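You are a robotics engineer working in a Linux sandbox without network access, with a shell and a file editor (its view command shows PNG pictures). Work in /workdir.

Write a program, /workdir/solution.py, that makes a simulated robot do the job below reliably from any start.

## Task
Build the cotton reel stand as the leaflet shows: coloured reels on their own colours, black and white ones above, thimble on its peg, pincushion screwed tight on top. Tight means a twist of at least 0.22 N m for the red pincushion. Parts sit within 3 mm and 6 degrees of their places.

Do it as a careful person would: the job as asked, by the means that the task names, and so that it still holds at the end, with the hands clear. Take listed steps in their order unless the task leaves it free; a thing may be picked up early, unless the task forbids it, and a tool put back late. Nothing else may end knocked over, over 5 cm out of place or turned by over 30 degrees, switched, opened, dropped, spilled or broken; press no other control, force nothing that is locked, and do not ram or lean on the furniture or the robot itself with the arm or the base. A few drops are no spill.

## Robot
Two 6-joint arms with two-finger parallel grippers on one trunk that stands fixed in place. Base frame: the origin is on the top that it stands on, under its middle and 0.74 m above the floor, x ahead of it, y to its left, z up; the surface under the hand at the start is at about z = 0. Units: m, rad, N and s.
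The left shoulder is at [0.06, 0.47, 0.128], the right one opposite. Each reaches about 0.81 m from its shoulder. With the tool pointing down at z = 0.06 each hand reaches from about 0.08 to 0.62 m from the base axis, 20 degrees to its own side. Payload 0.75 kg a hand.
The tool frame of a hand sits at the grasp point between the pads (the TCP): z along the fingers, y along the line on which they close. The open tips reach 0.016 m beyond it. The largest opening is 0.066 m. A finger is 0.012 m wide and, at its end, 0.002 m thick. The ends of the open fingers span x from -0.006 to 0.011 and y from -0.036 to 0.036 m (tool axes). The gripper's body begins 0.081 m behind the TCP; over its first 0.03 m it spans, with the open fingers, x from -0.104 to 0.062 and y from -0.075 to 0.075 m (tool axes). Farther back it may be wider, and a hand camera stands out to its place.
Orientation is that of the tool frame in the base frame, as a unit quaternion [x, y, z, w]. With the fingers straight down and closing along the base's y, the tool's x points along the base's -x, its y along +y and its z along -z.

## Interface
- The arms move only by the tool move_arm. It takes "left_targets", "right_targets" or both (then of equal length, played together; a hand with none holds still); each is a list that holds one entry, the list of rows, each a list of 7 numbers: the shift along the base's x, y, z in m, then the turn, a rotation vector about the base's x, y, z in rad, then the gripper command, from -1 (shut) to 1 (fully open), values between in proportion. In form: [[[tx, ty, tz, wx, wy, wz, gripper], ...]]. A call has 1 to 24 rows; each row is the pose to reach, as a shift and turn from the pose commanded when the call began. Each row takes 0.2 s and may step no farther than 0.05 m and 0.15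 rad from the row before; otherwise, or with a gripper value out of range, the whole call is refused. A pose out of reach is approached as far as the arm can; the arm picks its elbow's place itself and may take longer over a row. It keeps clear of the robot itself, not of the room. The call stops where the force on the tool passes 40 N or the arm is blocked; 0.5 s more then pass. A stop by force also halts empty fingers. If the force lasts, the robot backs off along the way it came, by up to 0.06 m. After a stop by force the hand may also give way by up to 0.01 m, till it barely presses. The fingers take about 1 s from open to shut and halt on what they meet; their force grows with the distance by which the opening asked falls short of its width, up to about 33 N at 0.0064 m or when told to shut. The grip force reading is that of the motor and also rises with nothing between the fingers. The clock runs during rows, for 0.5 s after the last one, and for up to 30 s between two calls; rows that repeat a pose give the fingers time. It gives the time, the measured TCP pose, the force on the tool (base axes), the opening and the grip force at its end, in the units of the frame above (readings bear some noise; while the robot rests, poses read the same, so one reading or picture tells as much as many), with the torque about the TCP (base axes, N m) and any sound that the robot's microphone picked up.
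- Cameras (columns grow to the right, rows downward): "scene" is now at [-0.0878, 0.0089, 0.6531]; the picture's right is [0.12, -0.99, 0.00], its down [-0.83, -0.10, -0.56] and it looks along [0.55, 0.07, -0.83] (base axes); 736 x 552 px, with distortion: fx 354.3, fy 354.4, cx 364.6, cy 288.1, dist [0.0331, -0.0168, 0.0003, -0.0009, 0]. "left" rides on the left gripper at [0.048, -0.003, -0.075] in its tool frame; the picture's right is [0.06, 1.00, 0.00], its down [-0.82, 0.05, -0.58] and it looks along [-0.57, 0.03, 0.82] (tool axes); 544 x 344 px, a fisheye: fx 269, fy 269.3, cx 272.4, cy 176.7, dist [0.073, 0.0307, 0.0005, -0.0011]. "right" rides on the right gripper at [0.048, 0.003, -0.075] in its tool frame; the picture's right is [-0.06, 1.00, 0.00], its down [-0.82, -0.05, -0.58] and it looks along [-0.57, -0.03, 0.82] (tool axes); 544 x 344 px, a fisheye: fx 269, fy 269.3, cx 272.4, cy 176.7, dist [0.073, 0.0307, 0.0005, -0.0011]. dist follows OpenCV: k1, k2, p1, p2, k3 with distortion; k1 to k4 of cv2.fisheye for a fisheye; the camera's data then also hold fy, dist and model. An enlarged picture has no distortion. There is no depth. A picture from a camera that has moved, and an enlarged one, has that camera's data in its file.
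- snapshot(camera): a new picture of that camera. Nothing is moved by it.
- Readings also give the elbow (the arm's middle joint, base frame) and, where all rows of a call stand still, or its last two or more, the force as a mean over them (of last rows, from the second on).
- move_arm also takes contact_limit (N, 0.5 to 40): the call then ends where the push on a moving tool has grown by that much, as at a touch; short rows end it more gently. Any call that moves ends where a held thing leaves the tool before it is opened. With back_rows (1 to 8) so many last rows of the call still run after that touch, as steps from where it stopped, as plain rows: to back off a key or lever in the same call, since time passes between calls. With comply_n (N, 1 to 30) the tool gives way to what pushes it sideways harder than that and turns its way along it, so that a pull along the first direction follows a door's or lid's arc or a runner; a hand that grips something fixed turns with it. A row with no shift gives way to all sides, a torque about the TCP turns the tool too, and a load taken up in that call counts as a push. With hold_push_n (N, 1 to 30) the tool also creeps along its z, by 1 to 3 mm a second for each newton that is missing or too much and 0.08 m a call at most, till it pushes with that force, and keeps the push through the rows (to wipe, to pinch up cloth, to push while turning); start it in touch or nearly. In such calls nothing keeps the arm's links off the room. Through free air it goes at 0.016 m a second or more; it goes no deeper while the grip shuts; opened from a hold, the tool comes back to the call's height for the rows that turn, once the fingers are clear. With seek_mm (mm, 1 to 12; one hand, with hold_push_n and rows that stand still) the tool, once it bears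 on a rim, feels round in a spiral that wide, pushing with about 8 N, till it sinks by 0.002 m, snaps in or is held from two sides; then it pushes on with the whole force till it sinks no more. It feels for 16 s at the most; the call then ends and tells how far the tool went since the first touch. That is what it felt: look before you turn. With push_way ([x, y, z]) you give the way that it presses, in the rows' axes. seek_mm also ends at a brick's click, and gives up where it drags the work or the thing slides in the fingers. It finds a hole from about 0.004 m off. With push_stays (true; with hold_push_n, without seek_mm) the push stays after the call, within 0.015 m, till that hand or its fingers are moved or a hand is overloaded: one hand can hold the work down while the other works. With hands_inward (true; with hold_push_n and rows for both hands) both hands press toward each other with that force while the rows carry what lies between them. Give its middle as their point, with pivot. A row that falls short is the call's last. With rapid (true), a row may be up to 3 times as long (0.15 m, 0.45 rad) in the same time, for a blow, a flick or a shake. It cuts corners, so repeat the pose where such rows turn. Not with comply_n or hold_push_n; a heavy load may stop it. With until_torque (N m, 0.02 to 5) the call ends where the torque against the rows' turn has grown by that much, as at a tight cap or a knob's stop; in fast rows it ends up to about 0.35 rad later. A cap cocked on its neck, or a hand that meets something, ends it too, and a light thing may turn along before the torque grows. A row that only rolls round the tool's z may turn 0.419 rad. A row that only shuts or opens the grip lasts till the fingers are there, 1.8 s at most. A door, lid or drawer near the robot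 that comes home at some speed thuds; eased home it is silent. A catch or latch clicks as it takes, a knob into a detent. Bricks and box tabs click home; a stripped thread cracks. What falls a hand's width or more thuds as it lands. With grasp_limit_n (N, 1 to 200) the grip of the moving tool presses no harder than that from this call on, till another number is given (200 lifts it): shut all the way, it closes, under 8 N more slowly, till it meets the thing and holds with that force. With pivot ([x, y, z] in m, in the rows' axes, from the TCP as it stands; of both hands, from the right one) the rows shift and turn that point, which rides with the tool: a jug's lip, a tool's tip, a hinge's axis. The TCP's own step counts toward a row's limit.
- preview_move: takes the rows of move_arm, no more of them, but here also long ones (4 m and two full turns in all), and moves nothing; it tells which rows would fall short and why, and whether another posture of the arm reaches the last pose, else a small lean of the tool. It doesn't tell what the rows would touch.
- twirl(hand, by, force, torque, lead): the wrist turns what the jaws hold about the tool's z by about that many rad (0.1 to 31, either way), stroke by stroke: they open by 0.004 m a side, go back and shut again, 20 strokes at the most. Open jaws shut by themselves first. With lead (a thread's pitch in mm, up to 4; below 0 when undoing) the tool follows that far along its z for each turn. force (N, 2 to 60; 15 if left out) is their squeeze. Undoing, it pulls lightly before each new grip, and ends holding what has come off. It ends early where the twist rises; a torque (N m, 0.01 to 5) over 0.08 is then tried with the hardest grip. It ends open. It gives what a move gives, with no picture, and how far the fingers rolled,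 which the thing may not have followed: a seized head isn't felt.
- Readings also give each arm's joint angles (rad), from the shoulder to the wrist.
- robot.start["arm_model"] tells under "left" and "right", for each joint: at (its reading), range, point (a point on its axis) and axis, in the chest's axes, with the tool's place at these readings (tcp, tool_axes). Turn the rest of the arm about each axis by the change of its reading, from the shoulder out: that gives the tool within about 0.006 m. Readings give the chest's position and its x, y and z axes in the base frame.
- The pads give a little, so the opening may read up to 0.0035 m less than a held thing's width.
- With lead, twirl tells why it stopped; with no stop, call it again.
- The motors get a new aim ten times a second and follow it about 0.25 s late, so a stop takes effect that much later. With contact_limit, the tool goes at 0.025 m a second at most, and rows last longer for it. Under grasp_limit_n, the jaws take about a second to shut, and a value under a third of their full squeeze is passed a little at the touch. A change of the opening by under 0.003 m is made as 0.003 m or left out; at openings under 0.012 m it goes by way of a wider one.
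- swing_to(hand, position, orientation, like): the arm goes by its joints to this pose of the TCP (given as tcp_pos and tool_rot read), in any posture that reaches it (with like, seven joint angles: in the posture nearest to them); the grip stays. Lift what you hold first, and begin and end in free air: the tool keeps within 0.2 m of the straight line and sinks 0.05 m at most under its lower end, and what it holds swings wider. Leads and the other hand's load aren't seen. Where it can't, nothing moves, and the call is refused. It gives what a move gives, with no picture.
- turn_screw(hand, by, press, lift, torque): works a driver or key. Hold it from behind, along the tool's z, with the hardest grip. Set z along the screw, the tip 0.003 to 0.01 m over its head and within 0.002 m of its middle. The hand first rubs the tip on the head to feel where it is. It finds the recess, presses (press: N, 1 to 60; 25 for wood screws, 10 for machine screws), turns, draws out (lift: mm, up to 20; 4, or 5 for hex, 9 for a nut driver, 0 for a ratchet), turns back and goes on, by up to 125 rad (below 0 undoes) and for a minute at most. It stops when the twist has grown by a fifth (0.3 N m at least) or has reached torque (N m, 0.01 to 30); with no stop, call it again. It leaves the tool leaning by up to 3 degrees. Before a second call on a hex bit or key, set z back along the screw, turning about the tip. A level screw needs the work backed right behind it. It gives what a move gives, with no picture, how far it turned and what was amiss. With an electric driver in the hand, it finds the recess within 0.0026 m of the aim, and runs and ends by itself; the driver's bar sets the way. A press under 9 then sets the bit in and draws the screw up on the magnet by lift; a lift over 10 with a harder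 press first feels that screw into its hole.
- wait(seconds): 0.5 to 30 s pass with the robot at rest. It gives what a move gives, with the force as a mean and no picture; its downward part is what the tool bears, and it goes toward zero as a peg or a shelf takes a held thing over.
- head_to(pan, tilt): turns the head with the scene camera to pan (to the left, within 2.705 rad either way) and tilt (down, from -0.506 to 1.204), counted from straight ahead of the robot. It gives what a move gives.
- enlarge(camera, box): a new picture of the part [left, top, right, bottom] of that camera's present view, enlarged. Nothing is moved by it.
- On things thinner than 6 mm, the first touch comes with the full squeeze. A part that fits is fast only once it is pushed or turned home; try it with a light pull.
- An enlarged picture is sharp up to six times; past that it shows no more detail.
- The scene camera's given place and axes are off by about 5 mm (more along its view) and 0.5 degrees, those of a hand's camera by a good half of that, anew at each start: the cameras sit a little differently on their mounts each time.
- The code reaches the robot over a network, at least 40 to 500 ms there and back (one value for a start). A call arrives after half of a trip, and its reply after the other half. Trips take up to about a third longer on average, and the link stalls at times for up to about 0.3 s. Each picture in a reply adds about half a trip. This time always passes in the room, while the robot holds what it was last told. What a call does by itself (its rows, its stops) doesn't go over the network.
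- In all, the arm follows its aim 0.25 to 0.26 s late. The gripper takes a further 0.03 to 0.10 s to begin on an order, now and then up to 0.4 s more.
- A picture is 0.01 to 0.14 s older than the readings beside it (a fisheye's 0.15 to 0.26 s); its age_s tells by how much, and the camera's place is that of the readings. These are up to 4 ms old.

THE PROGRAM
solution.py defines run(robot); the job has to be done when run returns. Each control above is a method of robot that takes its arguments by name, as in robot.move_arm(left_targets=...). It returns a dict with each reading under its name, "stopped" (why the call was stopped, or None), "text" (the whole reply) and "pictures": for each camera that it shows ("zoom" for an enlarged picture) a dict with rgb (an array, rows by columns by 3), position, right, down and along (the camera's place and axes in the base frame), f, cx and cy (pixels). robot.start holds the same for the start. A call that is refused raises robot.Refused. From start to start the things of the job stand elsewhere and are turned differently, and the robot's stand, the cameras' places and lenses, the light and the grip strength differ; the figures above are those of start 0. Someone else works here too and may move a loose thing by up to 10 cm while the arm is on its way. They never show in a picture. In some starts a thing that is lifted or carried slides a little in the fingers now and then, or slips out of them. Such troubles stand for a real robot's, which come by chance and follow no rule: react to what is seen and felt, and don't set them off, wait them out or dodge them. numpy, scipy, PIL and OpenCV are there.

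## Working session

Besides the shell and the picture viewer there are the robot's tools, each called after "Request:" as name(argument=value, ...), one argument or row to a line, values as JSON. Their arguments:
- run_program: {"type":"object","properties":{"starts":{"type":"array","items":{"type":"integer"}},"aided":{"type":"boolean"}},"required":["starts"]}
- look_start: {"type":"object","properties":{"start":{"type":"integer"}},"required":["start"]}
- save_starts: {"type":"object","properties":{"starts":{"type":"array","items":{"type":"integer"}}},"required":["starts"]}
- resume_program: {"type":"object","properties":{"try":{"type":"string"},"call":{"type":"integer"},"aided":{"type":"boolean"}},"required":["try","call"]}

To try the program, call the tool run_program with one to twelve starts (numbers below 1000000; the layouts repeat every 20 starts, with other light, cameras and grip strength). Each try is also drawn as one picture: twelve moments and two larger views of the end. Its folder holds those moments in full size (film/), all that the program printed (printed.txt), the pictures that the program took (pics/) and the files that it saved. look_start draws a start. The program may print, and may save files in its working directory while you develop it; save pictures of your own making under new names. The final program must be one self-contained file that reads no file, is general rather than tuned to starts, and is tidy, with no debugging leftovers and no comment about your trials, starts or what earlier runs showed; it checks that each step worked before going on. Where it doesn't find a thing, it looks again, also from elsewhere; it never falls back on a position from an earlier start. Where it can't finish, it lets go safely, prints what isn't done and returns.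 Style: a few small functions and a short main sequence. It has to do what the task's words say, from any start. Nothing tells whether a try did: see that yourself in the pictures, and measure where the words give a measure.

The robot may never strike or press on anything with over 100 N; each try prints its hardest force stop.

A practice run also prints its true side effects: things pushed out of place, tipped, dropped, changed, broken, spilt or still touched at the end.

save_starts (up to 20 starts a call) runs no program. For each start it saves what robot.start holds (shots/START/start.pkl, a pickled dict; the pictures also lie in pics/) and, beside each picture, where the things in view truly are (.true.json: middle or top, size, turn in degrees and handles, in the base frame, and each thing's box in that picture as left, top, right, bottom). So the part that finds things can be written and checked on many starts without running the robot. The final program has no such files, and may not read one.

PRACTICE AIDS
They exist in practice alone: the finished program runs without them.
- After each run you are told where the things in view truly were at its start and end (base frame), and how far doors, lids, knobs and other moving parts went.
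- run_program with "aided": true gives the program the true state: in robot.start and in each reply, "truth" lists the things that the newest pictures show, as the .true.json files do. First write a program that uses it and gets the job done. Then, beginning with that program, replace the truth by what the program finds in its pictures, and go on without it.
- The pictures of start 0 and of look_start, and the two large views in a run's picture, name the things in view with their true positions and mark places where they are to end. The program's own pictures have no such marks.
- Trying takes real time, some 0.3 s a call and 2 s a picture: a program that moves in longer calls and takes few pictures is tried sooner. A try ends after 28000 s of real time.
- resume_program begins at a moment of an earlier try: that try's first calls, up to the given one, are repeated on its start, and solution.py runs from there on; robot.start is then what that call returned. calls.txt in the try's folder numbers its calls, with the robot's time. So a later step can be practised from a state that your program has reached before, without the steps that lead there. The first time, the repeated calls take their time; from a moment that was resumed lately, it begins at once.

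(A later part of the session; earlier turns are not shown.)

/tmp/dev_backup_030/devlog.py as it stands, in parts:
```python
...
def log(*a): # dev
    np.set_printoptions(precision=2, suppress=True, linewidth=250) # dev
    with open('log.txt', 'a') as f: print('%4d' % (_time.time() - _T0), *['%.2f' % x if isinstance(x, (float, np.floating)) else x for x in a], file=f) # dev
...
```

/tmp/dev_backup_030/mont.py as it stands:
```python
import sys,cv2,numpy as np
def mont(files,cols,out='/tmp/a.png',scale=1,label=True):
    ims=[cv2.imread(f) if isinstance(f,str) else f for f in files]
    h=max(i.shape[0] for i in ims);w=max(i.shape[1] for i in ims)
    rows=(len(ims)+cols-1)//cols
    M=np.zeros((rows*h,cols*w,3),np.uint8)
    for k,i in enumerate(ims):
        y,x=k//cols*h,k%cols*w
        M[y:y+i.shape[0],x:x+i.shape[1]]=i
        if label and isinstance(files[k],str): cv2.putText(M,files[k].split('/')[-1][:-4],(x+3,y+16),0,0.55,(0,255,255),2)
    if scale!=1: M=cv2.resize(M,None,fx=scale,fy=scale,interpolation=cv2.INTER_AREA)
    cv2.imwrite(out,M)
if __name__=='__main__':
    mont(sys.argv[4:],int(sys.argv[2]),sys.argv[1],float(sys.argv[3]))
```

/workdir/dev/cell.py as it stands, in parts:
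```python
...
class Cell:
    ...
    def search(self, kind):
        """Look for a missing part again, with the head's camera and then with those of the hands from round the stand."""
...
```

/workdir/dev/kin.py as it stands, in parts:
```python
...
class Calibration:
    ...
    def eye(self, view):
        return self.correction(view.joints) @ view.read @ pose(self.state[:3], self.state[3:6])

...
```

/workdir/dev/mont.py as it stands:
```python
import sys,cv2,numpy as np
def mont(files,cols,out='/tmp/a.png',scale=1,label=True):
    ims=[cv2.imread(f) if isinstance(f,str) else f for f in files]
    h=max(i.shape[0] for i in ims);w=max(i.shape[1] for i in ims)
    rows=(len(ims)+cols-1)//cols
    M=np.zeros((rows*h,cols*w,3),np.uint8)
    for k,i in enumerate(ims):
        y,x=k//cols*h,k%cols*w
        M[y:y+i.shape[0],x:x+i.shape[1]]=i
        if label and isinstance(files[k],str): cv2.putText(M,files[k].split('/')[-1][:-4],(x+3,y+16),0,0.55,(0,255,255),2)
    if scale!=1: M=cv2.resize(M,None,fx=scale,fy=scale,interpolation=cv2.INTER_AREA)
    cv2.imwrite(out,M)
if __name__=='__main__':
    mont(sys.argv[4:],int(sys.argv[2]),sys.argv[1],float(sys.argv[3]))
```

```bash
cd /workdir; cat dev/vis.py
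```

```text
"""Builds the cotton reel stand.

Everything is found by fitting its outline to pictures. The head's camera maps the table, and each arm is calibrated
against the stand's foot. Part by part, a hand then picks, lines up with the peg as its own camera sees it, lowers and
checks. Last, the pincushion is turned down in strokes till the wrist feels it tight. Units: m, rad, N.
"""
import contextlib
import copy
import itertools
from functools import cached_property

import cv2
import numpy as np
from scipy.optimize import linear_sum_assignment
from scipy.spatial.transform import Rotation

UP = np.array([0.0, 0.0, 1.0])


# ---------------------------------------------------------------- poses

def turned(vector):
    return cv2.Rodrigues(np.array(vector, float))[0]


def pose(position=(0, 0, 0), turn=(0, 0, 0)):
    """A 4x4 pose from a position and a rotation vector or matrix."""
    T = np.eye(4)
    T[:3, :3] = turn if np.ndim(turn) == 2 else turned(turn)
    T[:3, 3] = position
    return T


def inverse(T):
    return pose(-T[:3, :3].T @ T[:3, 3], T[:3, :3].T)


def apply(T, points):
    return np.asarray(points) @ T[:3, :3].T + T[:3, 3]


def nudged(T, twist):
    """T shifted by twist[:3] and turned about its own origin by twist[3:]."""
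    return pose(T[:3, 3] + twist[:3], turned(twist[3:]) @ T[:3, :3])


def gap(T, start):
    """The twist that nudges start into T."""
    turn = Rotation.from_matrix(T[:3, :3] @ start[:3, :3].T).as_rotvec()
    return np.r_[T[:3, 3] - start[:3, 3], turn]


def raised(T, height):
    return pose(UP * height) @ T


def flat(T, height=None):
    """The nearest upright pose."""
    yaw = np.arctan2(T[1, 0] - T[0, 1], T[0, 0] + T[1, 1])
    return pose([*T[:2, 3], T[2, 3] if height is None else height], UP * yaw)


def unit(v):
    return v / (np.linalg.norm(v, axis=-1, keepdims=True) + 1e-12)


# ---------------------------------------------------------------- pictures

class View:
    """A picture and its camera; eye is the camera's pose, which may be corrected later."""

    def __init__(self, picture):
        self.data = picture
        axes = np.array([picture['right'], picture['down'], picture['along']], float).T
        self.read = pose(picture['position'], Rotation.from_matrix(axes).as_matrix())
        self.eye = self.read.copy()
        self.size = np.array(picture['rgb'].shape[1::-1])
        self.covers = []

    @cached_property
    def rgb(self):
        return cv2.GaussianBlur(self.data['rgb'].astype(np.float32), (0, 0), 0.8)

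    def pixels(self, points):
        d, local = self.data, apply(inverse(self.eye), points)
        xy = local[..., :2] / np.maximum(local[..., 2:], 1e-3)
        r = np.linalg.norm(xy, axis=-1, keepdims=True) + 1e-9
        if d.get('model') == 'fisheye':
            a = np.arctan(r)
            xy = xy / r * a * np.polyval([*d['dist'][::-1], 1], a * a)
        elif d.get('model') == 'radial':
            xy = xy * np.polyval([*d['dist'][1::-1], 1], np.minimum(r * r, 2))
        return xy * [d['f'], d.get('fy', d['f'])] + [d['cx'] - 0.5, d['cy'] - 0.5]

    def colours(self, pixels):
        flat = pixels.reshape(len(pixels), -1, 2).astype(np.float32)
        found = cv2.remap(self.rgb, flat, None, cv2.INTER_LINEAR, borderMode=cv2.BORDER_REPLICATE)
        return found.reshape(pixels.shape[:-1] + (3,))

    def shows(self, pixels):
        inside = ((pixels > 3) & (pixels < self.size - 4)).all(axis=-1)
        for hull in self.covers:
            edge = np.roll(hull, -1, axis=0) - hull
            offset = pixels[..., None, :] - hull
            inside &= (edge[:, 0] * offset[..., 1] < edge[:, 1] * offset[..., 0]).any(axis=-1)
        return inside


def tone(rgb):
    """Log colour with the brightness played down, so that steps hardly depend on the light."""
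    level = np.log(np.asarray(rgb, np.float32) + 12)
    level -= 0.73 * level.mean(axis=-1, keepdims=True)
    return 1.5 * level


# ---------------------------------------------------------------- shapes

class Shape:
    """Edges to look for (with the colours inside and outside of each) and cylinders that hide things."""

    def __init__(self):
        self.edges, self.sides, self.solids, self.square = [], [], [], False

    def add(self, points, inward, inside, outside):
        step = np.zeros(3) if outside is None else unit(tone(inside) - tone(outside))
        along = unit(np.gradient(points, axis=0))
        self.edges.append(np.hstack(np.broadcast_arrays(points, along, inward, step)))

    def ring(self, r, z, inside=None, outside=None, at=(0, 0), count=36):
        angle = np.arange(-1, count + 1) * 2 * np.pi / count
        out = np.c_[np.cos(angle), np.sin(angle), 0 * angle]
        self.add(r * out + [*at, z], -out, inside, outside)
        self.edges[-1] = self.edges[-1][1:-1]

    def line(self, start, end, inward, inside=None, outside=None, count=8):
        self.add(np.linspace(start, end, count), np.array(inward, float), inside, outside)

    def side(self, low, high, inside=None, outside=None, at=(0, 0), count=8):
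        """The outline of a cone between (radius, height) low and high."""
        step = np.zeros(3) if outside is None else unit(tone(inside) - tone(outside))
        slope = (high[0] - low[0]) / (high[1] - low[1])
        self.sides += [[*at, r, z, slope, sign, *step] for r, z in np.linspace(low, high, count) for sign in (-1, 1)]

    def solid(self, r, low, high, at=(0, 0)):
        self.solids.append([*at, r, low, high])

    def include(self, other, T, with_edges):
        """Add the cylinders of another shape that stands upright at pose T, and maybe its edges."""
        R, lift = T[:3, :3], T[2, 3]
        self.solids += [[*apply(T, [x, y, 0])[:2], r, low + lift, high + lift] for x, y, r, low, high in other.solids]
        if with_edges:
            self.edges += [np.c_[apply(T, e[:, :3]), e[:, 3:6] @ R.T, e[:, 6:9] @ R.T, e[:, 9:]] for e in other.edges]
            self.sides += [[*apply(T, [x, y, 0])[:2], r, z + lift, *rest] for x, y, r, z, *rest in other.sides]

    def outline(self, eye):
        """Rows of point, tangent, inward direction and colour step, as seen from eye."""
        rows = list(self.edges)
        if self.sides:
            table = np.array(self.sides)
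            x, y, r, z, slope, sign = table[:, :6].T
            touch = (r - slope * (z - eye[2])) / np.hypot(eye[0] - x, eye[1] - y)
            angle = np.arctan2(eye[1] - y, eye[0] - x) + sign * np.arccos(np.clip(touch, -1, 1))
            out = np.c_[np.cos(angle), np.sin(angle), 0 * angle]
            rows.append(np.c_[np.c_[x, y, z] + r[:, None] * out, unit(UP + slope[:, None] * out), -out, table[:, 6:]])
        return np.vstack(rows)

    def hides(self, points, eye, swell=0.0):
        if not self.solids:
            return np.zeros(len(points), bool)
        x, y, r, low, high = np.array(self.solids).T[..., None]
        way = eye - points + 1e-9
        dx, dy = points[:, 0] - x, points[:, 1] - y
        ends = np.sort([(low - swell - points[:, 2]) / way[:, 2], (high + swell - points[:, 2]) / way[:, 2]], axis=0)
        t = np.clip(-(dx * way[:, 0] + dy * way[:, 1]) / (way[:, 0] ** 2 + way[:, 1] ** 2 + 1e-12),
                    np.maximum(ends[0], 0), ends[1])
        crossed = np.hypot(dx + t * way[:, 0], dy + t * way[:, 1]) < r + swell
        return (crossed & (ends[1] > 0) & (ends[0] < 1)).any(axis=0)


class Thing:
    """A shape at a pose."""

    def __init__(self, kind, T):
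        self.kind, self.pose = kind, T

    def middle(self):
        return apply(self.pose, UP * self.kind.height / 2)

    def hides(self, points, view):
        back = inverse(self.pose)
        return self.kind.hides(apply(back, points), apply(back, view.eye[:3, 3]), 0.001)

    def posts(self):
        """Upright cylinders that contain it, as rows of x, y, radius and top."""
        x, y, r, low, high = np.array(self.kind.solids).T
        lean = np.linalg.norm(self.pose[:2, 2])
        levels = np.linspace(high, low, 1 if lean < 0.1 else 4)
        tops = [apply(self.pose, np.c_[x, y, z]) + np.outer(lean * r, UP) for z in levels]
        return np.vstack([np.insert(top, 2, r, axis=1) for top in tops])


# ---------------------------------------------------------------- fitting shapes to pictures

def visible_edges(view, shape, T, blockers=()):
    """Points, pixels, outward normals and colour steps of the edges that the view can show."""
    eye = apply(inverse(T), view.eye[:3, 3])
    rows = shape.outline(eye)
    points = apply(T, rows[:, :3])
    pixels = view.pixels(points)
    keep = view.shows(pixels) & ~shape.hides(rows[:, :3], eye, -0.0002)
    for other in blockers:
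        keep &= ~other.hides(points, view)
    along = unit(view.pixels(apply(T, rows[:, :3] + 1e-4 * rows[:, 3:6])) - pixels)
    normals = along[:, ::-1] * [1, -1]
    inward = view.pixels(apply(T, rows[:, :3] + 1e-4 * rows[:, 6:9])) - pixels
    normals *= np.where((normals * inward).sum(axis=1) > 0, -1, 1)[:, None]
    return points[keep], pixels[keep], normals[keep], rows[keep, 9:], keep


def edge_match(inner, outer, steps):
    """0 to 1: how much a pair of tones looks like the edge that is looked for."""
    change = inner - outer
    size = np.linalg.norm(change, axis=-1) + 1e-6
    agree = np.where(steps.any(axis=-1), (change * steps).sum(axis=-1) / size, 0.6)
    return size ** 2 / (size ** 2 + 0.12 ** 2) * np.clip(0.25 + 0.9 * agree, 0, 1) ** 1.5


def edge_offsets(view, pixels, normals, steps, spread):
    """For each edge point, how far along its normal the likeliest edge lies, and how good that is."""
    reach = int(2.5 * spread) + 3
    s = np.arange(-reach, reach + 1)
    strip = view.colours(pixels[:, None] + s[:, None] * normals[:, None])
    tones = tone(strip)
    slope = np.linalg.norm(strip[:, 2:] - strip[:, :-2], axis=-1)
    before, here, after = slope[:, :-2], slope[:, 1:-1], slope[:, 2:]
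    good = edge_match(tones[:, :-4], tones[:, 4:], steps[:, None]) * ((here >= before) & (here > after))
    good *= 0.6 + 0.4 * here / (here.max(axis=1, keepdims=True) + 1e-6)
    place = s[2:-2] + 0.5 * (before - after) / np.minimum(before - 2 * here + after, -1e-6)
    best = np.arange(len(good)), np.argmax(good * np.exp(-0.5 * (s[2:-2] / spread) ** 2), axis=1)
    return np.where(good[best] > 0, place[best], 0), good[best]


def refine(view, shape, T, prior, weight, blockers=(), spreads=(5, 4, 3, 2.5, 2, 1.5, 1.5, 1.5)):
    """Pull pose T onto the picture's edges. Gives the pose, its score and the edges' information matrix."""
    score, information = 0.0, np.zeros((6, 6))
    for spread in spreads:
        points, pixels, normals, steps, _ = visible_edges(view, shape, T, blockers)
        if len(points) < 12:
            return T, 0.0, np.zeros((6, 6))
        offsets, good = edge_offsets(view, pixels, normals, steps, spread)
        moved = view.pixels(points[:, None] + 1e-5 * np.eye(3)) - pixels[:, None]
        pull = (moved * normals[:, None]).sum(axis=-1) / 1e-5
        J = np.c_[pull, np.cross(points - T[:3, 3], pull)]
        twist = np.zeros(6)
        for _ in range(3):
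            w = good / (1 + ((offsets - J @ twist) / (0.6 * spread)) ** 2) ** 2 / spread ** 2
            information = J.T @ (J * w[:, None])
            twist = np.linalg.solve(information + weight, J.T @ (w * offsets) + weight @ gap(prior, T))
        T = nudged(T, twist)
        score = np.sum(good * np.exp(-0.5 * ((offsets - J @ twist) / 1.2) ** 2)) / (len(good) + 10)
    return T, score, information


def coarse_shifts(view, shape, T, reach, blockers=(), count=3):
    """The few shifts of the whole outline, within reach pixels, that match the picture best."""
    _, pixels, normals, steps, _ = visible_edges(view, shape, T, blockers)
    if len(pixels) < 12:
        return []
    some = slice(None, None, len(pixels) // 130 + 1)
    pixels, normals, steps = pixels[some, None], normals[some, None], steps[some, None]
    stride = max(1.5, reach / 20)
    line = np.arange(-reach, reach + stride, stride)
    shifts = np.stack(np.meshgrid(line, line), axis=-1).reshape(-1, 2)
    inner, outer = (tone(view.colours(pixels + shifts + k * (1 + stride) * normals)) for k in (-1, 1))
    scores = edge_match(inner, outer, steps).mean(axis=0).reshape(len(line), -1).astype(np.float32)
    peaks = np.flatnonzero(scores == cv2.dilate(scores, np.ones((5, 5))))
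    return shifts[peaks[np.argsort(-scores.ravel()[peaks])[:count]]]


def locate(view, shape, prior, spread, reach, blockers=()):
    """Find a shape near its expected pose. spread: the prior's deviations; reach: search radius in metres."""
    weight = np.diag(1 / np.square(spread))
    middle = apply(prior, shape.outline(np.ones(3))[:, :3].mean(axis=0))
    scale = apply(inverse(view.eye), middle)[2] / view.data['f']
    shifts = [np.zeros(2), *coarse_shifts(view, shape, prior, reach / scale, blockers)]
    yaws = [0, -spread[5], spread[5]] if shape.square else [0]
    starts = [nudged(prior, np.r_[view.eye[:3, :2] @ shift * scale, 0, 0, yaw]) for shift in shifts for yaw in yaws]
    return max((refine(view, shape, T, prior, weight, blockers) for T in starts), key=lambda fit: fit[1])
```

```bash
cd /workdir; cat dev/kin.py dev/st.py dev/devlog.py dev/x_res.py dev/build.py
```

```text
from vis import *


# ---------------------------------------------------------------- kinematics

JOINTS = [0, 1, 3, 4, 5, 6]


def cross_matrix(v):
    return np.array([[0, -v[2], v[1]], [v[2], 0, -v[0]], [-v[1], v[0], 0]])


class Chain:
    """An arm's kinematics, from the robot's own model."""

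    def __init__(self, start, hand):
        model, chest = start['arm_model'][hand], np.array(start['chest position'])
        self.home = np.array(model['at'])[JOINTS]
        self.limits = np.array(model['range'])[JOINTS]
        self.points = np.array(model['point'])[JOINTS] + chest
        self.axes = unit(np.array(model['axis'])[JOINTS])
        self.tool = pose(model['tcp'] + chest, Rotation.from_matrix(np.transpose(model['tool_axes'])).as_matrix())
        upright, (_, self.shoulder, elbow, _, wrist, _), axes = self.links(np.zeros(6))
        self.lengths = np.linalg.norm([elbow - self.shoulder, wrist - elbow, upright[:3, 3] - wrist], axis=1)
        self.crook, self.sense = np.arctan2(*(elbow - self.shoulder)[::2]), np.sign(axes[0, 2])

    def links(self, q):
        """The tool's pose, and each joint's place and axis."""
        R, shift, points, axes = np.eye(3), np.zeros(3), np.zeros((6, 3)), np.zeros((6, 3))
        for j, angle in enumerate(q - self.home):
            points[j], axes[j] = R @ self.points[j] + shift, R @ self.axes[j]
            R = R @ turned(self.axes[j] * angle)
            shift = points[j] - R @ self.points[j]
        return pose(shift, R) @ self.tool, points, axes

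    def forward(self, q):
        return self.links(q)[0]

    def solve(self, T):
        """The joint angles, elbow up, that bring the tool to pose T or else nearest to it."""
        upper, fore, hand = self.lengths
        x, y, z = T[:3, 3] - hand * T[:3, 2] - self.shoulder
        bend = np.arccos(np.clip((x * x + y * y + z * z - upper ** 2 - fore ** 2) / (2 * upper * fore), -1, 1))
        lean = np.arctan2(np.hypot(x, y), z) - np.arctan2(fore * np.sin(bend), upper + fore * np.cos(bend))
        waist = np.arctan2(y, x)
        M = (turned(UP * waist) @ turned([0, lean + bend, 0])).T @ T[:3, :3]
        waist, roll, spin = self.sense * np.array([waist, np.arctan2(M[1, 2], M[0, 2]), np.arctan2(M[2, 1], -M[2, 0])])
        return np.array([waist, lean - self.crook, bend + self.crook, roll, np.arccos(np.clip(M[2, 2], -1, 1)), spin])

    def jacobian(self, q, about=None):
        T, points, axes = self.links(q)
        return np.c_[np.cross(axes, (T[:3, 3] if about is None else about) - points), axes].T


class Calibration:
    """Kalman filter for the errors of a hand camera's mount and of the arm that carries it."""

    def __init__(self, chain):
        self.chain = chain
        mount, joints, sag, base = [0.003] * 3 + [0.007] * 3, [0.02] * 3 + [0.05] * 3, [0.02] * 3, [0.008, 0.008, 0.001]
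        self.cover = np.diag(np.square(mount + joints + sag + base))
        self.state = np.zeros(len(self.cover))

    def sag_terms(self, q):
        """How the hand's weight bends the shoulder, elbow and wrist."""
        T = self.chain.forward(q)
        return np.diag(self.chain.jacobian(q, apply(T, [0, 0, -0.15]))[2])[:, [1, 2, 4]]

    def offsets(self, q):
        return self.state[6:12] + self.sag_terms(q) @ self.state[12:15]

    def correction(self, q):
        """Turns a pose as it is read into the true one."""
        return pose(self.state[15:]) @ self.chain.forward(q + self.offsets(q)) @ inverse(self.chain.forward(q))

    def eye(self, view):
        return self.correction(view.joints) @ view.read @ pose(self.state[:3], self.state[3:6])

    def slopes(self, view, about):
        R, none = view.eye[:3, :3], np.zeros((3, 3))
        mount = np.block([[R, cross_matrix(view.eye[:3, 3] - about) @ R], [none, R]])
        J = self.chain.jacobian(view.joints + self.offsets(view.joints), about)
        return np.c_[mount, J, J @ self.sag_terms(view.joints), np.eye(6, 3)]

    def noise(self, view, about):
        lever = np.block([[np.eye(3), cross_matrix(view.eye[:3, 3] - about)], [np.zeros((3, 3)), np.eye(3)]])
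        return lever @ np.diag(np.square([0.0003] * 3 + [0.001] * 3)) @ lever.T

    def update(self, view, seen, known, information):
        """Take in that a thing known to be at one pose was seen at another."""
        found, before, about = known @ inverse(seen) @ view.eye, self.state, known[:3, 3]
        noise = np.linalg.inv(information + 1e-2 * np.eye(6)) + self.noise(view, about)
        for _ in range(3):
            H = self.slopes(view, about)
            gain = self.cover @ H.T @ np.linalg.inv(H @ self.cover @ H.T + noise)
            miss = gap(found @ inverse(view.eye) @ known, known)
            self.state = before + gain @ (miss + H @ (self.state - before))
            view.eye = self.eye(view)
        self.cover = self.cover - gain @ H @ self.cover
"""helpers to load a saved dev state offline with the built solution"""
import sys,os,pickle,glob,importlib.util,numpy as np,cv2
np.set_printoptions(precision=3,suppress=True,linewidth=200)
def load(path='/workdir/solution.py'):
    spec=importlib.util.spec_from_file_location('S',path);S=importlib.util.module_from_spec(spec);sys.modules['S']=S;spec.loader.exec_module(S);S.log=lambda *a:print(*a);return S
def view(S,run,k):
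    d,eye,covers,items=pickle.load(open(f'/workdir/runs/{run}/k{k:03d}.pkl','rb'));d=dict(d,rgb=cv2.imdecode(d['rgb'],1));v=S.View(d);v.eye=eye;v.covers=covers;return v,items
import time as _time # dev
_T0 = _time.time() # dev
_N = [0] # dev
PREVIEW = False # dev
def log(*a): # dev
    np.set_printoptions(precision=2, suppress=True, linewidth=250) # dev
    with open('log.txt', 'a') as f: print('%4d' % (_time.time() - _T0), *['%.2f' % x if isinstance(x, (float, np.floating)) else x for x in a], file=f) # dev
def mm(g): return np.r_[g[:3] * 1e3, np.degrees(g[3:])].round(1) # dev
def keep(name, view, items): # dev
    import pickle # dev
    _N[0] += 1 # dev
    im = np.ascontiguousarray(np.asarray(view.data['rgb'])[:, :, ::-1]); k = 2 if im.shape[1] < 600 else 1 # dev
    im = cv2.resize(im, None, fx=k, fy=k, interpolation=cv2.INTER_CUBIC) # dev
    for shape, T, bl in items: # dev
        P, px, n, st, _ = visible_edges(view, shape, T, bl) # dev
        if len(px): # dev
            for p, o, g in zip(px, *edge_offsets(view, px, n, st, 1.5)): # dev
                cv2.circle(im, tuple(np.round(((p + .5) * k - .5) * 16).astype(int)), 20, (0, 255, 0) if g > .3 and abs(o) < 1.2 else (255, 0, 255) if g > .3 else (255, 120, 0), -1, cv2.LINE_AA, 4) # dev
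    for h in view.covers: cv2.polylines(im, [np.round(np.clip(h, -5000, 5000) * k).astype(np.int32)], True, (0, 255, 255)) # dev
    cv2.imwrite('k%03d_%s.jpg' % (_N[0], name.replace(' ', '_')), im) # dev
    d = dict(view.data); d['rgb'] = cv2.imencode('.png', np.asarray(d['rgb']))[1] # dev
    pickle.dump((d, view.eye, view.covers, [(getattr(s, 'name', ''), T, [(b.kind.name, b.pose) for b in bl]) for s, T, bl in items]), open('k%03d.pkl' % _N[0], 'wb')) # dev
    return 'k%03d' % _N[0] # dev
class Counted: # dev
    def __init__(s, robot): s.r, s.n, s.start, s.Refused = robot, 0, robot.start, robot.Refused # dev
    def __getattr__(s, name): # dev
        def call(**k): # dev
            if name == 'move_arm' and PREVIEW: # dev
                s.n += 1; t = s.r.preview_move(**{a: b for a, b in k.items() if 'targets' in a})['text'] # dev
                if 'every row' not in t: log('PREVIEW', s.n, t) # dev
            s.n += 1; r = getattr(s.r, name)(**k) # dev
            if r.get('stopped'): log('STOP', s.n, name, r['stopped']) # dev
            m = [l for l in r.get('text', '').split('\n') if 'sound' in l.lower() or 'microphone' in l.lower()] # dev
            if m: log('SOUND', s.n, m) # dev
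            m = [l for l in r.get('text', '').split('\n') if name == 'move_arm' and l and not l.startswith(('left_', 'right_', 'chest', 'head', 'time_s', 'stopped')) and 'allow a turn' not in l] # dev
            if m: log('TEXT', s.n, m) # dev
            return r # dev
        return call # dev
def _pickler(base, f, robot): # dev
    G = {k: v for k, v in globals().items() if isinstance(v, type) and v.__module__ == View.__module__} # dev
    G.update({'kind ' + k.name: k for k in [FOOT, LEAFLET] + [s.kind for s in STEPS]}, robot=robot) # dev
    ids = {id(v): k for k, v in G.items()} # dev
    class P(base): # dev
        def persistent_id(s, o): return ids.get(id(o)) # dev
        def persistent_load(s, k): return G[k] # dev
    return P(f) # dev
def save_state(cell, i): # dev
    import pickle # dev
    if type(cell.robot.r).__name__ != 'R': # dev
        m = cell.first_tones; cell.first_tones = None # dev
        if 'first_data' in vars(cell): pickle.dump(dict(vars(cell).pop('first_data')), open('first.pkl', 'wb')) # dev
        if cell.scene: cell.scene.data = dict(cell.scene.data, rgb=None) # dev
        for a in cell.arms: a.reply = {k: v for k, v in a.reply.items() if k not in ('pictures', 'truth')} # dev
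        import os; name = 'state%02d.pkl' % i # dev
        with open('state%02d_%d.pkl' % (i, cell.robot.n) if os.path.exists(name) else name, 'wb') as f: _pickler(pickle.Pickler, f, cell.robot).dump(cell) # dev
        cell.first_tones = m # dev
    log('== step', i, 'call', cell.robot.n) # dev
def load_state(robot, path): # dev
    import pickle # dev
    with open(path, 'rb') as f: cell = _pickler(pickle.Unpickler, f, robot).load() # dev
    import os # dev
    d = pickle.load(open(os.path.dirname(path) + '/first.pkl', 'rb')); cell.first_tones = Overview([View(d)]).tones # dev
    for a in cell.arms: a.__dict__.setdefault('shunned', []); a.__dict__.setdefault('adrift', True) # dev
    cell.__dict__.setdefault('vain', []) # dev
    cell.stand.kind.floor = FOOT_TOP # dev
    if TIER in cell.bases: cell.bases[TIER].kind.floor = .008 # dev
    cell.steps = [s for s in STEPS[len(STEPS) - len(cell.steps):]] if hasattr(cell, 'steps') else [] # dev
    return cell # dev
from job import *
def run(robot):
    robot = Counted(robot)
    cell = load_state(robot, '/workdir/runs/020_start12/state107.pkl')
    start_afresh(cell)
    log(persist(cell, fit_part, cell.steps[0]))
    log(persist(cell, fit_part, cell.steps[0]))
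import sys,re
final='--final' in sys.argv
mods=[a for a in sys.argv[1:] if not a.startswith('--')]
out=[]
def add(name,seen=set()):
    if name in seen: return
    seen.add(name);body=[]
    for l in open(f'/workdir/dev/{name}.py').read().split('\n'):
        m=re.match(r'from (\w+) import \*',l)
        if m: add(m[1]);continue
        if final and l.rstrip().endswith('# dev'): continue
        body.append(l)
    out.append('\n'.join(body).strip('\n'))
for m in mods: add(m)
open('/workdir/solution.py','w').write('\n\n\n'.join(o for o in out if o)+'\n')
import py_compile;py_compile.compile('/workdir/solution.py',cfile='/tmp/x.pyc',doraise=True)
print('built',sum(o.count('\n')+3 for o in out),'lines')
```

```bash
cd /workdir; cat > /tmp/aimstat.py <<'E'
import sys,re,glob,numpy as np
np.set_printoptions(precision=1,suppress=True,linewidth=200)
def vec(l,i=0): return np.array(re.findall(r'\[([^\]]*)\]',l)[i].split(),float)
step=int(sys.argv[1]); rows=[]
for f in sorted(glob.glob('runs/02[5-9]_*/log.txt')+glob.glob('runs/03*_*/log.txt')):
    L=open(f).read().split('\n'); on=False; out=[]; n=0; st=None; first=None; arm=''
    for l in L:
        m=re.search(r'== step (\d+)',l)
        if m: 
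            k=int(m[1]); on = k%100==step or (step==17 and k==18); continue
        if not on: continue
        w=l.split()
        if len(w)<2: continue
        if w[1]=='pick': arm=w[-2]+w[-1]
        if w[1]=='stand': st=(float(w[2]),vec(l)[:2],w[-1]); n+=1; first=first or st
        if w[1]=='seat': se=vec(l)
        if w[1]=='check' and st is not None:
            c=vec(l)[:2]; print(f[5:16],arm,'n',n,'first',first[0],first[1],first[2],'seat',se[:5],'check',c); rows.append((first[1],st[1]+c,n)); st=None; n=0; first=None
a=np.array([r[0] for r in rows]);b=np.array([r[1] for r in rows])
print(len(rows),'rms with fit',np.sqrt(((a-b)**2).sum(1).mean()),'without',np.sqrt((b**2).sum(1).mean()),'retries',sum(r[2]>1 for r in rows))
E
python3 /tmp/aimstat.py 10 | cut -c1-130; python3 - <<'E'
import numpy as np,cv2
P=np.eye(3)@cv2.Rodrigues(np.array([0,0,1.234]))[0]
for i in range(60):
    P=cv2.Rodrigues(np.array([0,0,1.234+i*1e-3]))[0]@P.T@P
    if i%6==5: print(i+1,'%.1e'%abs(P.T@P-np.eye(3)).max(),end='; ')
E
```

```text
030_start40 left20 n 1 first 0.0 [0. 0.] k061 seat [-0.8  0.   1.3 -0.1  0.7] check [-1.3 -0.7]
030_start45 left20 n 1 first 0.0 [0. 0.] k059 seat [-0.   0.1  1.   0.2 -0.2] check [ 0.1 -0.2]
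030_start46 right10 n 1 first 0.67 [ 0.3 -0.4] k061 seat [ 0.   0.5  0.6  0.1 -0. ] check [0.3 0.7]
030_start47 right20 n 1 first 0.0 [0. 0.] k066 seat [-0.4  0.4  0.3 -0.  -0.3] check [-0.9 -0.4]
030_start51 right10 n 1 first 0.66 [ 0.1 -0.3] k057 seat [ 0.2  0.6  0.1  0.7 -0.9] check [0.2 0.2]
030_start53 right10 n 1 first 0.0 [-0.2  0.2] k062 seat [ 0.  -0.3  0.8 -0.7  0.3] check [0.1 0.2]
030_start54 right10 n 1 first 0.54 [ 0.2 -0.2] k058 seat [-0.2  0.1  0.7 -0.5 -0.1] check [-0.6  0.1]
030_start55 right0 n 1 first 0.0 [0. 0.] k061 seat [1.2 0.3 0.9 0.  0.4] check [ 1.2 -0.2]
030_start58 right10 n 1 first 0.65 [ 0.  -0.2] k063 seat [-0.9 -0.1  0.9 -0.2 -0.4] check [-0.8  0.3]
030_start59 right20 n 1 first 0.0 [0. 0.] k060 seat [ 0.3 -0.1  0.8  0.2 -0. ] check [ 0.9 -0.4]
031_start61 right10 n 1 first 0.61 [ 0.3 -0.6] k061 seat [-0.7 -0.1  0.5 -0.   0.2] check [-0.4  0.3]
031_start62 right20 n 1 first 0.34 [ 0.2 -0. ] k060 seat [ 0.2 -0.7  0.7 -0.9 -0.5] check [ 0.2 -0.7]
031_start63 right10 n 1 first 0.69 [-0.1 -0.3] k063 seat [-0.3 -0.3  0.8  0.1  0.1] check [-0.8  0.2]
031_start64 right10 n 1 first 0.57 [0.7 0. ] k059 seat [ 0.3 -0.3  1.1  0.2 -0.5] check [0.5 0.1]
031_start68 right10 n 8 first 0.65 [ 1.4 -0.7] k061 seat [ 0.3 -0.3  1.1  0.2 -0.5] check [ 1.7 -0.2]
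031_start68 right10 n 7 first 0.65 [ 1.6 -0.8] k080 seat [ 0.3 -0.3  1.1  0.2 -0.5] check [7.9 2.3]
031_start68 right10 n 8 first 0.65 [ 1.5 -0.7] k100 seat [ 0.3 -0.3  1.1  0.2 -0.5] check [7.8 1.1]
031_start68 right10 n 8 first 0.61 [ 1.5 -0.6] k119 seat [-1.3  0.3  3.8  0.5 -0.9] check [-2.3  0.2]
031_start69 right10 n 1 first 0.65 [-0.4 -0. ] k057 seat [ 0.1 -0.5  0.8 -0.  -0.2] check [-0.2  0. ]
031_start70 right10 n 1 first 0.65 [ 0.5 -0.6] k074 seat [-0.9  0.1  0.3 -0.1 -0.2] check [-1.2  0.1]
031_start72 right10 n 1 first 0.48 [ 1.1 -0.2] k060 seat [-0.9  0.1  1.2 -0.4 -0.3] check [-0.7 -0. ]
031_start76 right10 n 1 first 0.63 [ 1.4 -0.1] k061 seat [-0.5 -0.4  0.8 -0.2  0.1] check [ 0.1 -0.5]
031_start77 right10 n 1 first 0.68 [ 0.1 -0.5] k062 seat [ 0.1  0.3  0.5 -0.2 -0.1] check [-0.4  0.6]
23 rms with fit 2.677523190335167 without 3.0402374049177268 retries 4
6 2.8e-14; 12 1.8e-12; 18 1.2e-10; 24 7.4e-09; 30 4.8e-07; 36 3.0e-05; 42 1.9e-03; 48 1.2e-01; 54 1.0e+00; 60 1.0e+00; 
```

```bash
cd /workdir; ls runs/031_start68/k11[5-9]*.jpg; grep -n "put down" -B4 -A4 runs/031_start68/log.txt | cut -c1-110 | head -34; python3 dev/mont.py /tmp/m.jpg 2 0.75 runs/031_start68/k116*.jpg runs/031_start68/k117*.jpg runs/031_start68/k119*.jpg runs/031_start68/k134*.jpg
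```

```text
runs/031_start68/k115_map.jpg
runs/031_start68/k116_check_tier.jpg
runs/031_start68/k117_sight_tier.jpg
runs/031_start68/k118_watch.jpg
runs/031_start68/k119_put_tier.jpg
228- 732 found sho 0.59 bla 0.61 whi 0.57 bla 0.60 whi 0.57 was 0.62 pin 0.51
229- 732 survey 7 missing [] k076
230- 744   load 0.53 0.61 [ 1.5  0.9  1.6 -0.3  1.   0.5] w 26.00 
231- 751   over [ 0.8 -0.1  2.1  0.2 -0.1  0.2]
232: 752   put down [-0.1 -0.2 -0.7  0.3 -0.   0.6]
233- 756   check 0.60 [ 1.7 -0.2  0.   0.  -0.3 -3.3] open 51.00 k077
234- 756 == step 10 call 402
235- 756 pick tier right 10
236- 758 sight tier right 0.63 [ 0.5 -0.2  0.1  0.  -0.1 -0. ] k078
--
278- 943 found sho 0.58 bla 0.59 whi 0.57 bla 0.61 whi 0.58 was 0.62 pin 0.51
279- 943 survey 7 missing [] k096
280- 952   load 0.61 0.61 [ 0.1 -0.1 -0.3 -0.2  0.1  0.3] w 25.80 
281- 955   over [-0.6 -0.2  3.7  0.3 -0.3 -0. ]
282: 957   put down [-0.9  0.3 -0.3  0.2 -0.1  0.5]
283- 960   check 0.57 [ 7.9  2.3 -0.2  0.1 -0.4  0.5] open 51.00 k097
284- 960 == step 10 call 496
285- 960 pick tier right 10
286- 962 sight tier right 0.63 [ 0.9 -0.   0.3  0.  -0.1  0.2] k098
--
331-1150 found sho 0.58 bla 0.61 whi 0.58 bla 0.59 whi 0.57 was 0.61 pin 0.51
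332-1150 survey 7 missing [] k115
333-1161   load 0.56 0.64 [ 0.5 -0.1 -0.3  0.2  0.8  0.1] w 26.00 
334-1166   over [-0.4 -0.3  3.9 -0.   0.1 -0.1]
335:1167   put down [ 0.2  0.6  0.5  0.2 -0.  -0.1]
336-1170   check 0.61 [ 7.8  1.1  0.   0.1 -0.3  1. ] open 51.00 k116
337-1170 == step 10 call 596
338-1171 pick tier right 10
339-1173 sight tier right 0.63 [ 0.5 -0.2  0.2  0.  -0.1 -0.1] k117
--
414-1637   load 0.43 0.52 [-2.2  1.   1.8  0.6 -6.3 -0.5] w 24.40 k142
415-1645   load 0.57 0.65 [ 0.3 -0.4 -0.1 -0.1  0.3  0.1] w 24.40 
416-1648    miss [ 1.2  2.7  7.8  0.5 -0.2 -0.3]
417-1649   over [ 0.   0.5  5.1  0.5 -0.2 -0.1]
```

View /tmp/m.jpg

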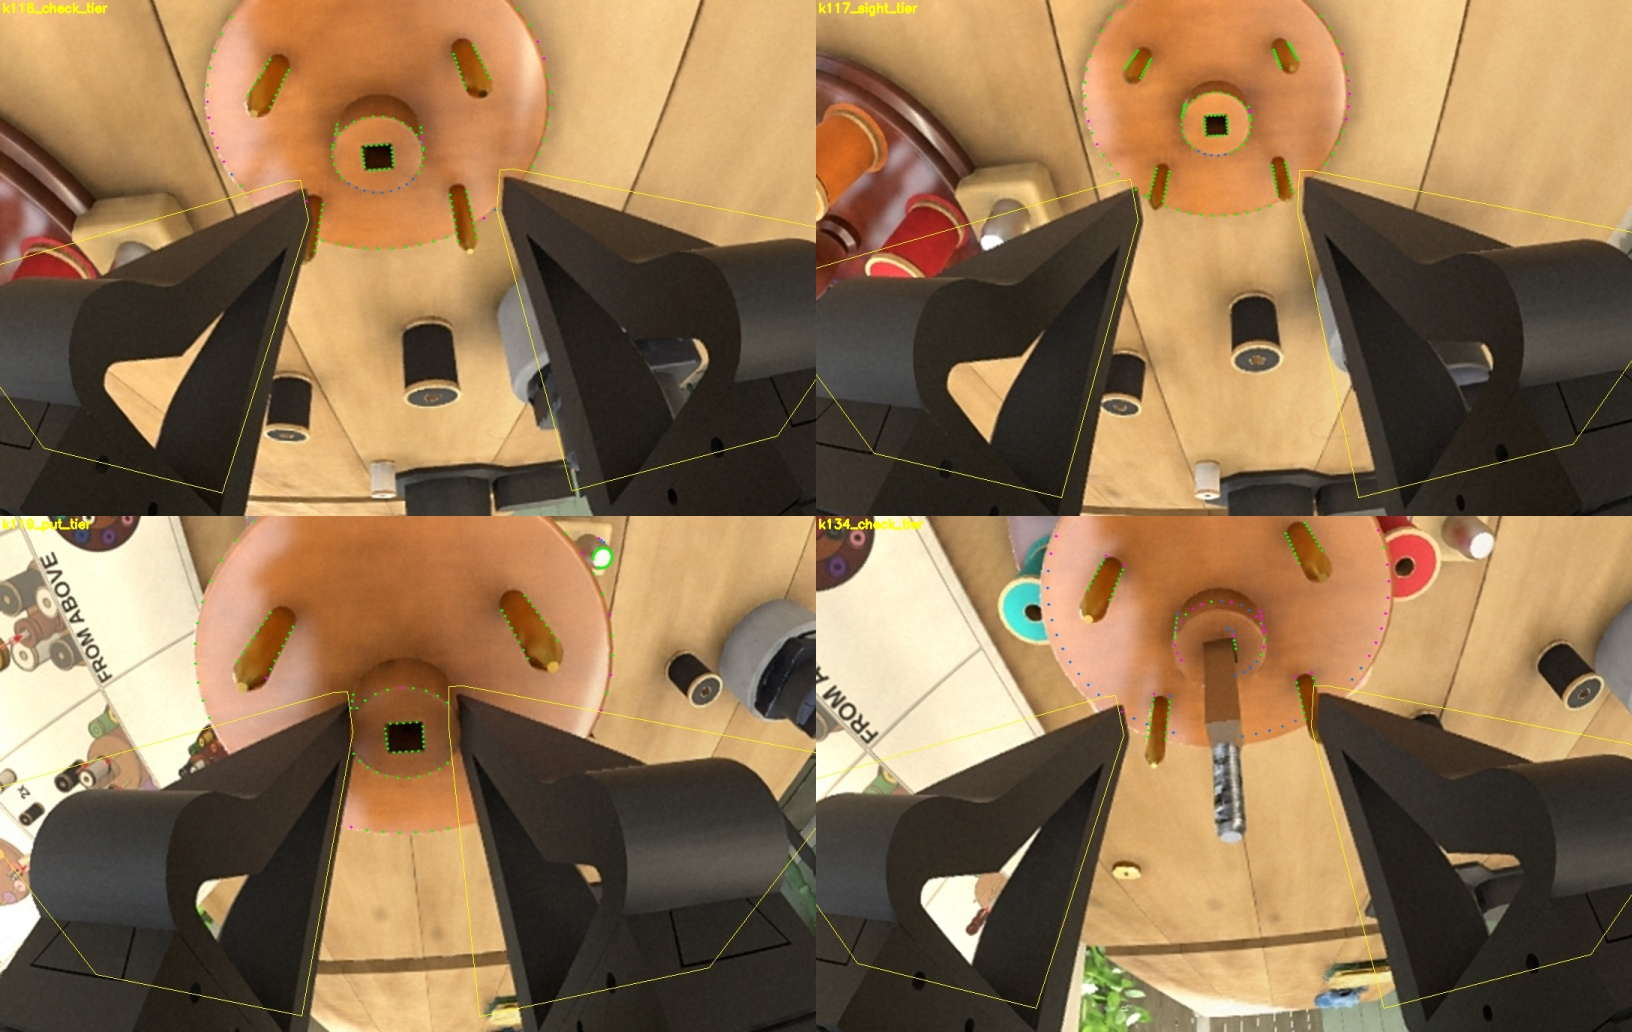

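```bash
cd /workdir; for d in runs/030_* runs/031_*; do echo "# ${d#runs/}"; awk '/== step (17|117|217) /{on=1} /== step 18 /{on=0} on' $d/log.txt | grep -E " (pick|stand|over|down|seat) |TROUBLE" | head -9 | cut -c6-100 | sed 's/  */ /g' | tr '\n' ';' | cut -c1-420; echo; done
```

```text
# 030_start40
pick pincushion right 28; stand 0.47 [-1.1 -0.1 -0.3 -0. -0.1 0. ] k090; over [ 0.1 -0.1 -0.9 -0.4 0.4 -0.2]; down [ 0.4 0.3 -0.9 -0.1 -0.1 -0.1] [6.2 9.1 3.8]; seat [ 0.9 0.8 -2.1 0.4 -0.3 -0.1];

# 030_start45
pick pincushion right 28; stand 0.36 [-0.9 -0.2 -0.3 0. -0.1 -0. ] k095; over [ 0.1 0.1 4. 0.3 -0.1 -0.2]; down [-0.1 -0.6 3.4 0.3 -0.3 -0.1] [ 6.4 10.2 1.7]; seat [-0.4 0.1 -1.9 0.4 -0.5 -0.1];

# 030_start46
pick pincushion right 20; stand 0.43 [-0.5 -0.4 -0.2 0. -0.1 -0.1] k091; over [-0.4 0. 4.2 0.1 -0.1 -0. ]; down [ 0.7 0. 0.6 0.1 -0.2 0. ] [1.1 0.5 2.6]; seat [ 0.6 -0.4 -0.6 -0.4 0.2 0. ];

# 030_start47
pick pincushion right 20; stand 0.36 [-1.1 0.3 -0.2 0.1 -0. -0.1] k105; over [-0.6 -0.1 3.9 0. -0.1 0.2]; down [-0.3 0.2 6.3 0.6 0.1 0.1] [3. 6.1 4.7]; seat [ 0.4 0.4 -1.8 1. 0. -0.2];

# 030_start51
pick pincushion right 20; stand 0.41 [-0.4 0.5 -0.2 -0. -0. -0.5] k102; over [-0.1 0.2 4.8 0.2 -0.2 0.1]; down [ 1.3 0.6 2.9 0.4 0.1 -0. ] [1.2 1.6 3.4]; seat [ 0.5 0.3 -2.1 -0.1 0.6 -0.1];

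# 030_start53
pick pincushion right 20; stand 0.40 [-0.7 1.7 -0.5 -0.1 -0. 0.3] k094; over [-0.1 0.2 2.6 0. -0. -0.3]; down [ 0.8 0.9 5.8 0.6 -0.3 0.1] [-1.4 -3.9 9.7]; seat [ 0.6 -1.7 1.1 -9.8 2.2 0.3];pick pincushion left 70; over [ 0.1 0.4 4.3 -0.2 -0.1 -0.1]; put down [ 1.5 -0.7 1.4 -0.1 -0.5 0.1];pick pincushion left 44;

# 030_start54
pick pincushion right 20; stand 0.41 [-1. 0.9 -0.1 -0.1 -0. -0.1] k086; over [-0.2 -0.4 3.7 -0.3 -0.2 -0. ]; down [ 0.2 -0.4 0.6 -0.1 -0. 0.1] [0.2 1. 2.3]; seat [ 0.1 -0.6 -0.7 -0.9 0.5 0.1];

# 030_start55
pick pincushion right 20; stand 0.38 [ 0.5 -1.9 -0.1 0.1 0. -0.1] k090; over [ 0.3 -0.2 2.2 -0.1 0. -0. ]; down [-0.2 0.5 0.7 0.2 -0.1 0.1] [1.1 1. 2.9]; seat [-0.1 0.6 -0.7 -0.6 0.4 0.1];

# 030_start58
pick pincushion right 20; stand 0.45 [ 0.1 0.3 -0.1 -0. -0. -0.2] k115; over [ 0.1 0.4 3.8 0.1 0. -0.2]; down [ 0.7 1.8 6.1 0.7 -0.2 0.2] [-0.1 -0.1 11.3]; seat [ 1.2 2.1 5.4 -4.6 2.9 0. ]; stand 0.45 [-0.7 0.6 0. -0.1 -0. -0.2] k118; over [-0.4 -0.2 3.2 0.1 0. 0.2]; down [-0.1 -0.2 1.1 0.1 -0. 0.1] [0.9 0.3 2.3]; seat [ 0.2 -0.1 0.5 0. 0.3 0.1];

# 030_start59
pick pincushion right 20; stand 0.37 [ 0.6 0. -0.1 -0. 0.1 -0.4] k088; over [-0.2 -0.2 4.2 0.2 -0. -0.2]; down [-0.8 -0.4 1.5 0.1 0.1 0.2] [-0.7 -1.6 -5.6]; seat [-0.8 -0.8 0.7 0.2 0.1 0.2];

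# 031_start61
pick pincushion right 20; stand 0.43 [-0. -0.7 -0.1 0.1 0. -0.2] k090; over [ 0.5 -1.1 2.4 0.3 -0.2 -0.1]; down [ 2. -0.2 7.4 0.7 -0.8 -0. ] [ 1.6 1.4 10.1]; seat [ 0.4 0.3 -0.7 0.6 -0.6 0. ];

# 031_start62
pick pincushion right 20; stand 0.47 [ 0.5 -0.9 -0.3 0.1 0.2 -0. ] k088; over [-0.4 -0.2 -1.9 -0.6 0.6 -0.3]; down [-0.7 0.2 1. 0.1 0.1 0. ] [ 4.6 11.1 2.1]; seat [-0.5 0.8 -0.2 -0.1 0.1 0. ];

# 031_start63
pick pincushion right 20; stand 0.38 [-0.7 0.4 0.2 0. 0. 0. ] k091; over [ 0.4 0.1 3.9 0.3 -0.3 0. ]; down [-0.5 -0.3 -0.1 0. 0.1 0.2] [1. 0.3 4.2]; seat [-0.4 0. -1.4 -0.7 0.7 0.2];

# 031_start64
pick pincushion right 20; stand 0.43 [ 0.6 -0.2 0.2 -0.1 0. -0.2] k087; over [ 0. -0.5 3.7 0.1 0. -0. ]; down [ 0.4 0.4 0.7 -0.3 -0.1 0.1] [0.3 0.6 1.9]; seat [ 0. 0.1 -0.1 -1.1 0.8 0.1];

# 031_start68

# 031_start69
pick pincushion right 20; stand 0.37 [-0.5 0.3 0.2 0. 0.1 -0.3] k090; over [-0.2 0.6 3.9 0.3 -0. 0. ]; down [ 0.1 0.5 1.3 0.2 0.1 -0.1] [ 0.6 -1.5 2.2]; seat [-0.4 0.2 0.8 -3.6 3.3 -0.1]; stand 0.38 [-0.2 0.7 0.2 0. 0. 0. ] k093; over [-0. -0.2 4.7 0.4 -0.2 0. ]; down [ 1.4 1.1 6.6 0.6 -0.4 -0.1] [0.2 0.3 9.5]; seat [ -1. -2.8 6.4 -18.9 12.4 -1. ];

# 031_start70
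pick pincushion right 20; stand 0.33 [ 0.3 0.5 0.2 -0. 0. -0.2] k126; over [ 0.3 -0.4 4.5 0.1 -0. 0.1]; down [ 2.2 0.9 6.9 0.8 -0.4 -0. ] [-0.7 -0.7 12.5]; seat [ 3.3 2.7 5.6 -0.2 0.2 -0.2]; stand 0.30 [ 0. 0.7 0.2 -0. -0. -0.1] k128; over [ 0.1 -0. 4.9 -0.1 0.2 -0. ]; down [-0.6 -0.4 1.7 0.2 -0.1 0.2] [0.3 0.1 2.5]; seat [-0.6 -0.7 0.1 0.4 -0.2 0.2];

# 031_start72
pick pincushion right 20; stand 0.37 [-0. -0.3 0.2 0. 0.1 0. ] k089; over [ 0.2 -0.5 0.3 -0.4 -0.3 0. ]; down [ 0.1 0.5 1.3 -0.1 -0.3 0.1] [0.7 1.1 2.1]; seat [ 0.2 0.4 -0.1 -1.1 0. 0.1];

# 031_start76
pick pincushion right 20; stand 0.48 [ 0.8 -0.9 0.1 -0. 0.1 -0.4] k089; over [ 0. -0.3 4.3 0. 0. -0.2]; down [ 0.4 0. 0.6 -0.1 0.1 -0.1] [-1.7 -0.6 6. ]; seat [ 0.3 0.2 -1.1 -0.6 0.6 -0.1];

# 031_start77
pick pincushion right 20; stand 0.39 [-0.7 0.5 -0.2 -0. -0. -0.1] k093; over [-0.4 -0.1 3.7 0.1 -0. -0. ]; down [ 0.2 0.1 0.1 -0. -0.2 0.1] [-0.3 -0.5 3.2]; seat [ 0.3 -0.3 -0.8 0.5 -0.5 0.1];
```

```bash
cd /workdir; awk '/== step 17 /{on=1} on' runs/031_start69/log.txt | head -48 | cut -c1-120
```

```text
 843 == step 17 call 470
 843 pick pincushion right 20
 846 sight pincushion right 0.51 [ 4.4  0.   0.4  0.  -0.  -0. ] k087
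 850   at [ 0.9 -0.8 -0.6 -0.  -0.3  0.3] width 46.70 22.90
 858  watch 0.48 [0. 0. 0. 0. 0. 0.] k088
 862   load 0.42 0.54 [ 2.4 -0.1 -1.6  0.1  2.5 -0. ] w 46.70 k089
 863   stand 0.37 [-0.5  0.3  0.2  0.   0.1 -0.3] k090
 869   over [-0.2  0.6  3.9  0.3 -0.   0. ]
 873   down [ 0.1  0.5  1.3  0.2  0.1 -0.1] [ 0.6 -1.5  2.2]
 878   load 0.42 0.56 [ 0.3  0.3 -0.7 -0.8  4.9  0.4] w 46.70 k091
 878   seat [-0.4  0.2  0.8 -3.6  3.3 -0.1]
 898  watch 0.48 [-0.  0.  0.  0.  0. -0.] k092
 903   load 0.50 0.59 [ 0.6 -0.1 -0.3 -0.3 -0.9  0.2] w 46.40 
 904   stand 0.38 [-0.2  0.7  0.2  0.   0.   0. ] k093
 908   over [-0.  -0.2  4.7  0.4 -0.2  0. ]
 913   down [ 1.4  1.1  6.6  0.6 -0.4 -0.1] [0.2 0.3 9.5]
 927   load 0.31 0.47 [ 5.1  0.2 -6.5 -0.9 24.4  0.8] w 45.60 k094
 927   seat [ -1.   -2.8   6.4 -18.9  12.4  -1. ]
 953  watch 0.48 [ 0. -0.  0.  0.  0.  0.] k095
 957   load 0.45 0.53 [-0.5  0.1  0.   0.   1.2 -0.1] w 45.60 
 957   stand 0.45 [-0.1  0.6  0.3 -0.  -0.  -0. ] k096
 965   over [-0.1 -0.6  1.8  0.   0.2 -0.3]
 969   down [ 0.9  0.7  6.5  0.9 -0.9  0. ] [-1.4 -1.3  7.8]
 984   load 0.30 0.39 [ -7.    0.    5.6   0.4 -13.6  -0.4] w 45.60 k097
 984   seat [ 6.4 10.2  7.  13.1 -8.6  0.5]
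1004  watch 0.48 [-0.  0.  0.  0.  0. -0.] k098
1008   load 0.45 0.53 [ 0.1 -0.  -0.3  0.1 -0.5 -0.1] w 45.60 
1008   stand 0.46 [-0.1  0.7  0.  -0.   0.  -0. ] k099
1016   over [ 0.2 -0.   2.  -0.1 -0.2  0.1]
1022   down [ 2.4  1.8  8.6  1.  -0.5 -0.2] [1.3 1.9 8.7]
1039   load 0.46 0.54 [ 0.1 -0.2 -0.4  0.  -0.2 -0. ] w 45.60 
1039   seat [ 4.2  3.5  6.8  2.2 -1.4 -0.1]
1067  watch 0.48 [-0. -0.  0.  0.  0. -0.] k100
1071   load 0.44 0.52 [ 0.1 -0.   0.4  0.1  0.1 -0.1] w 45.60 k101
1071   stand 0.47 [-0.1  0.8  0.2 -0.   0.  -0. ] k102
1076   over [ 0.5  0.4  4.7 -0.  -0.1  0.1]
1083   down [ 1.7  2.   8.3  0.9 -0.9  0.1] [0.1 1.7 8.4]
1099   load 0.44 0.52 [-0.4  0.1 -0.   0.1  0.2 -0.1] w 45.60 k103
1099   seat [ 3.6  5.1  6.   2.1 -1.9  0. ]
1119  watch 0.48 [-0. -0.  0.  0.  0. -0.] k104
1123   load 0.36 0.51 [ 5.5 -0.2 -6.8  0.9 11.  -0.9] w 45.60 k105
1128  watch 0.48 [ 0. -0.  0.  0.  0.  0.] k106
1132   load 0.50 0.58 [ 0.2  0.4  0.1  0.1 -0.1 -0.1] w 45.60 
1133   stand 0.47 [-0.2  0.7  0.2 -0.  -0.  -0. ] k107
1137   over [ 0.1  0.5  5.   0.2 -0.1  0.1]
1142   down [ 0.7  1.3  7.2  0.9 -0.5  0. ] [ 0.  -0.2  7.3]
1156   load 0.35 0.43 [-0.5 -0.2 -0.6 -0.  -0.2  0. ] w 45.60 k108
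1156   seat [ 2.1  3.4  4.5  1.8 -1.  -0.1]
```

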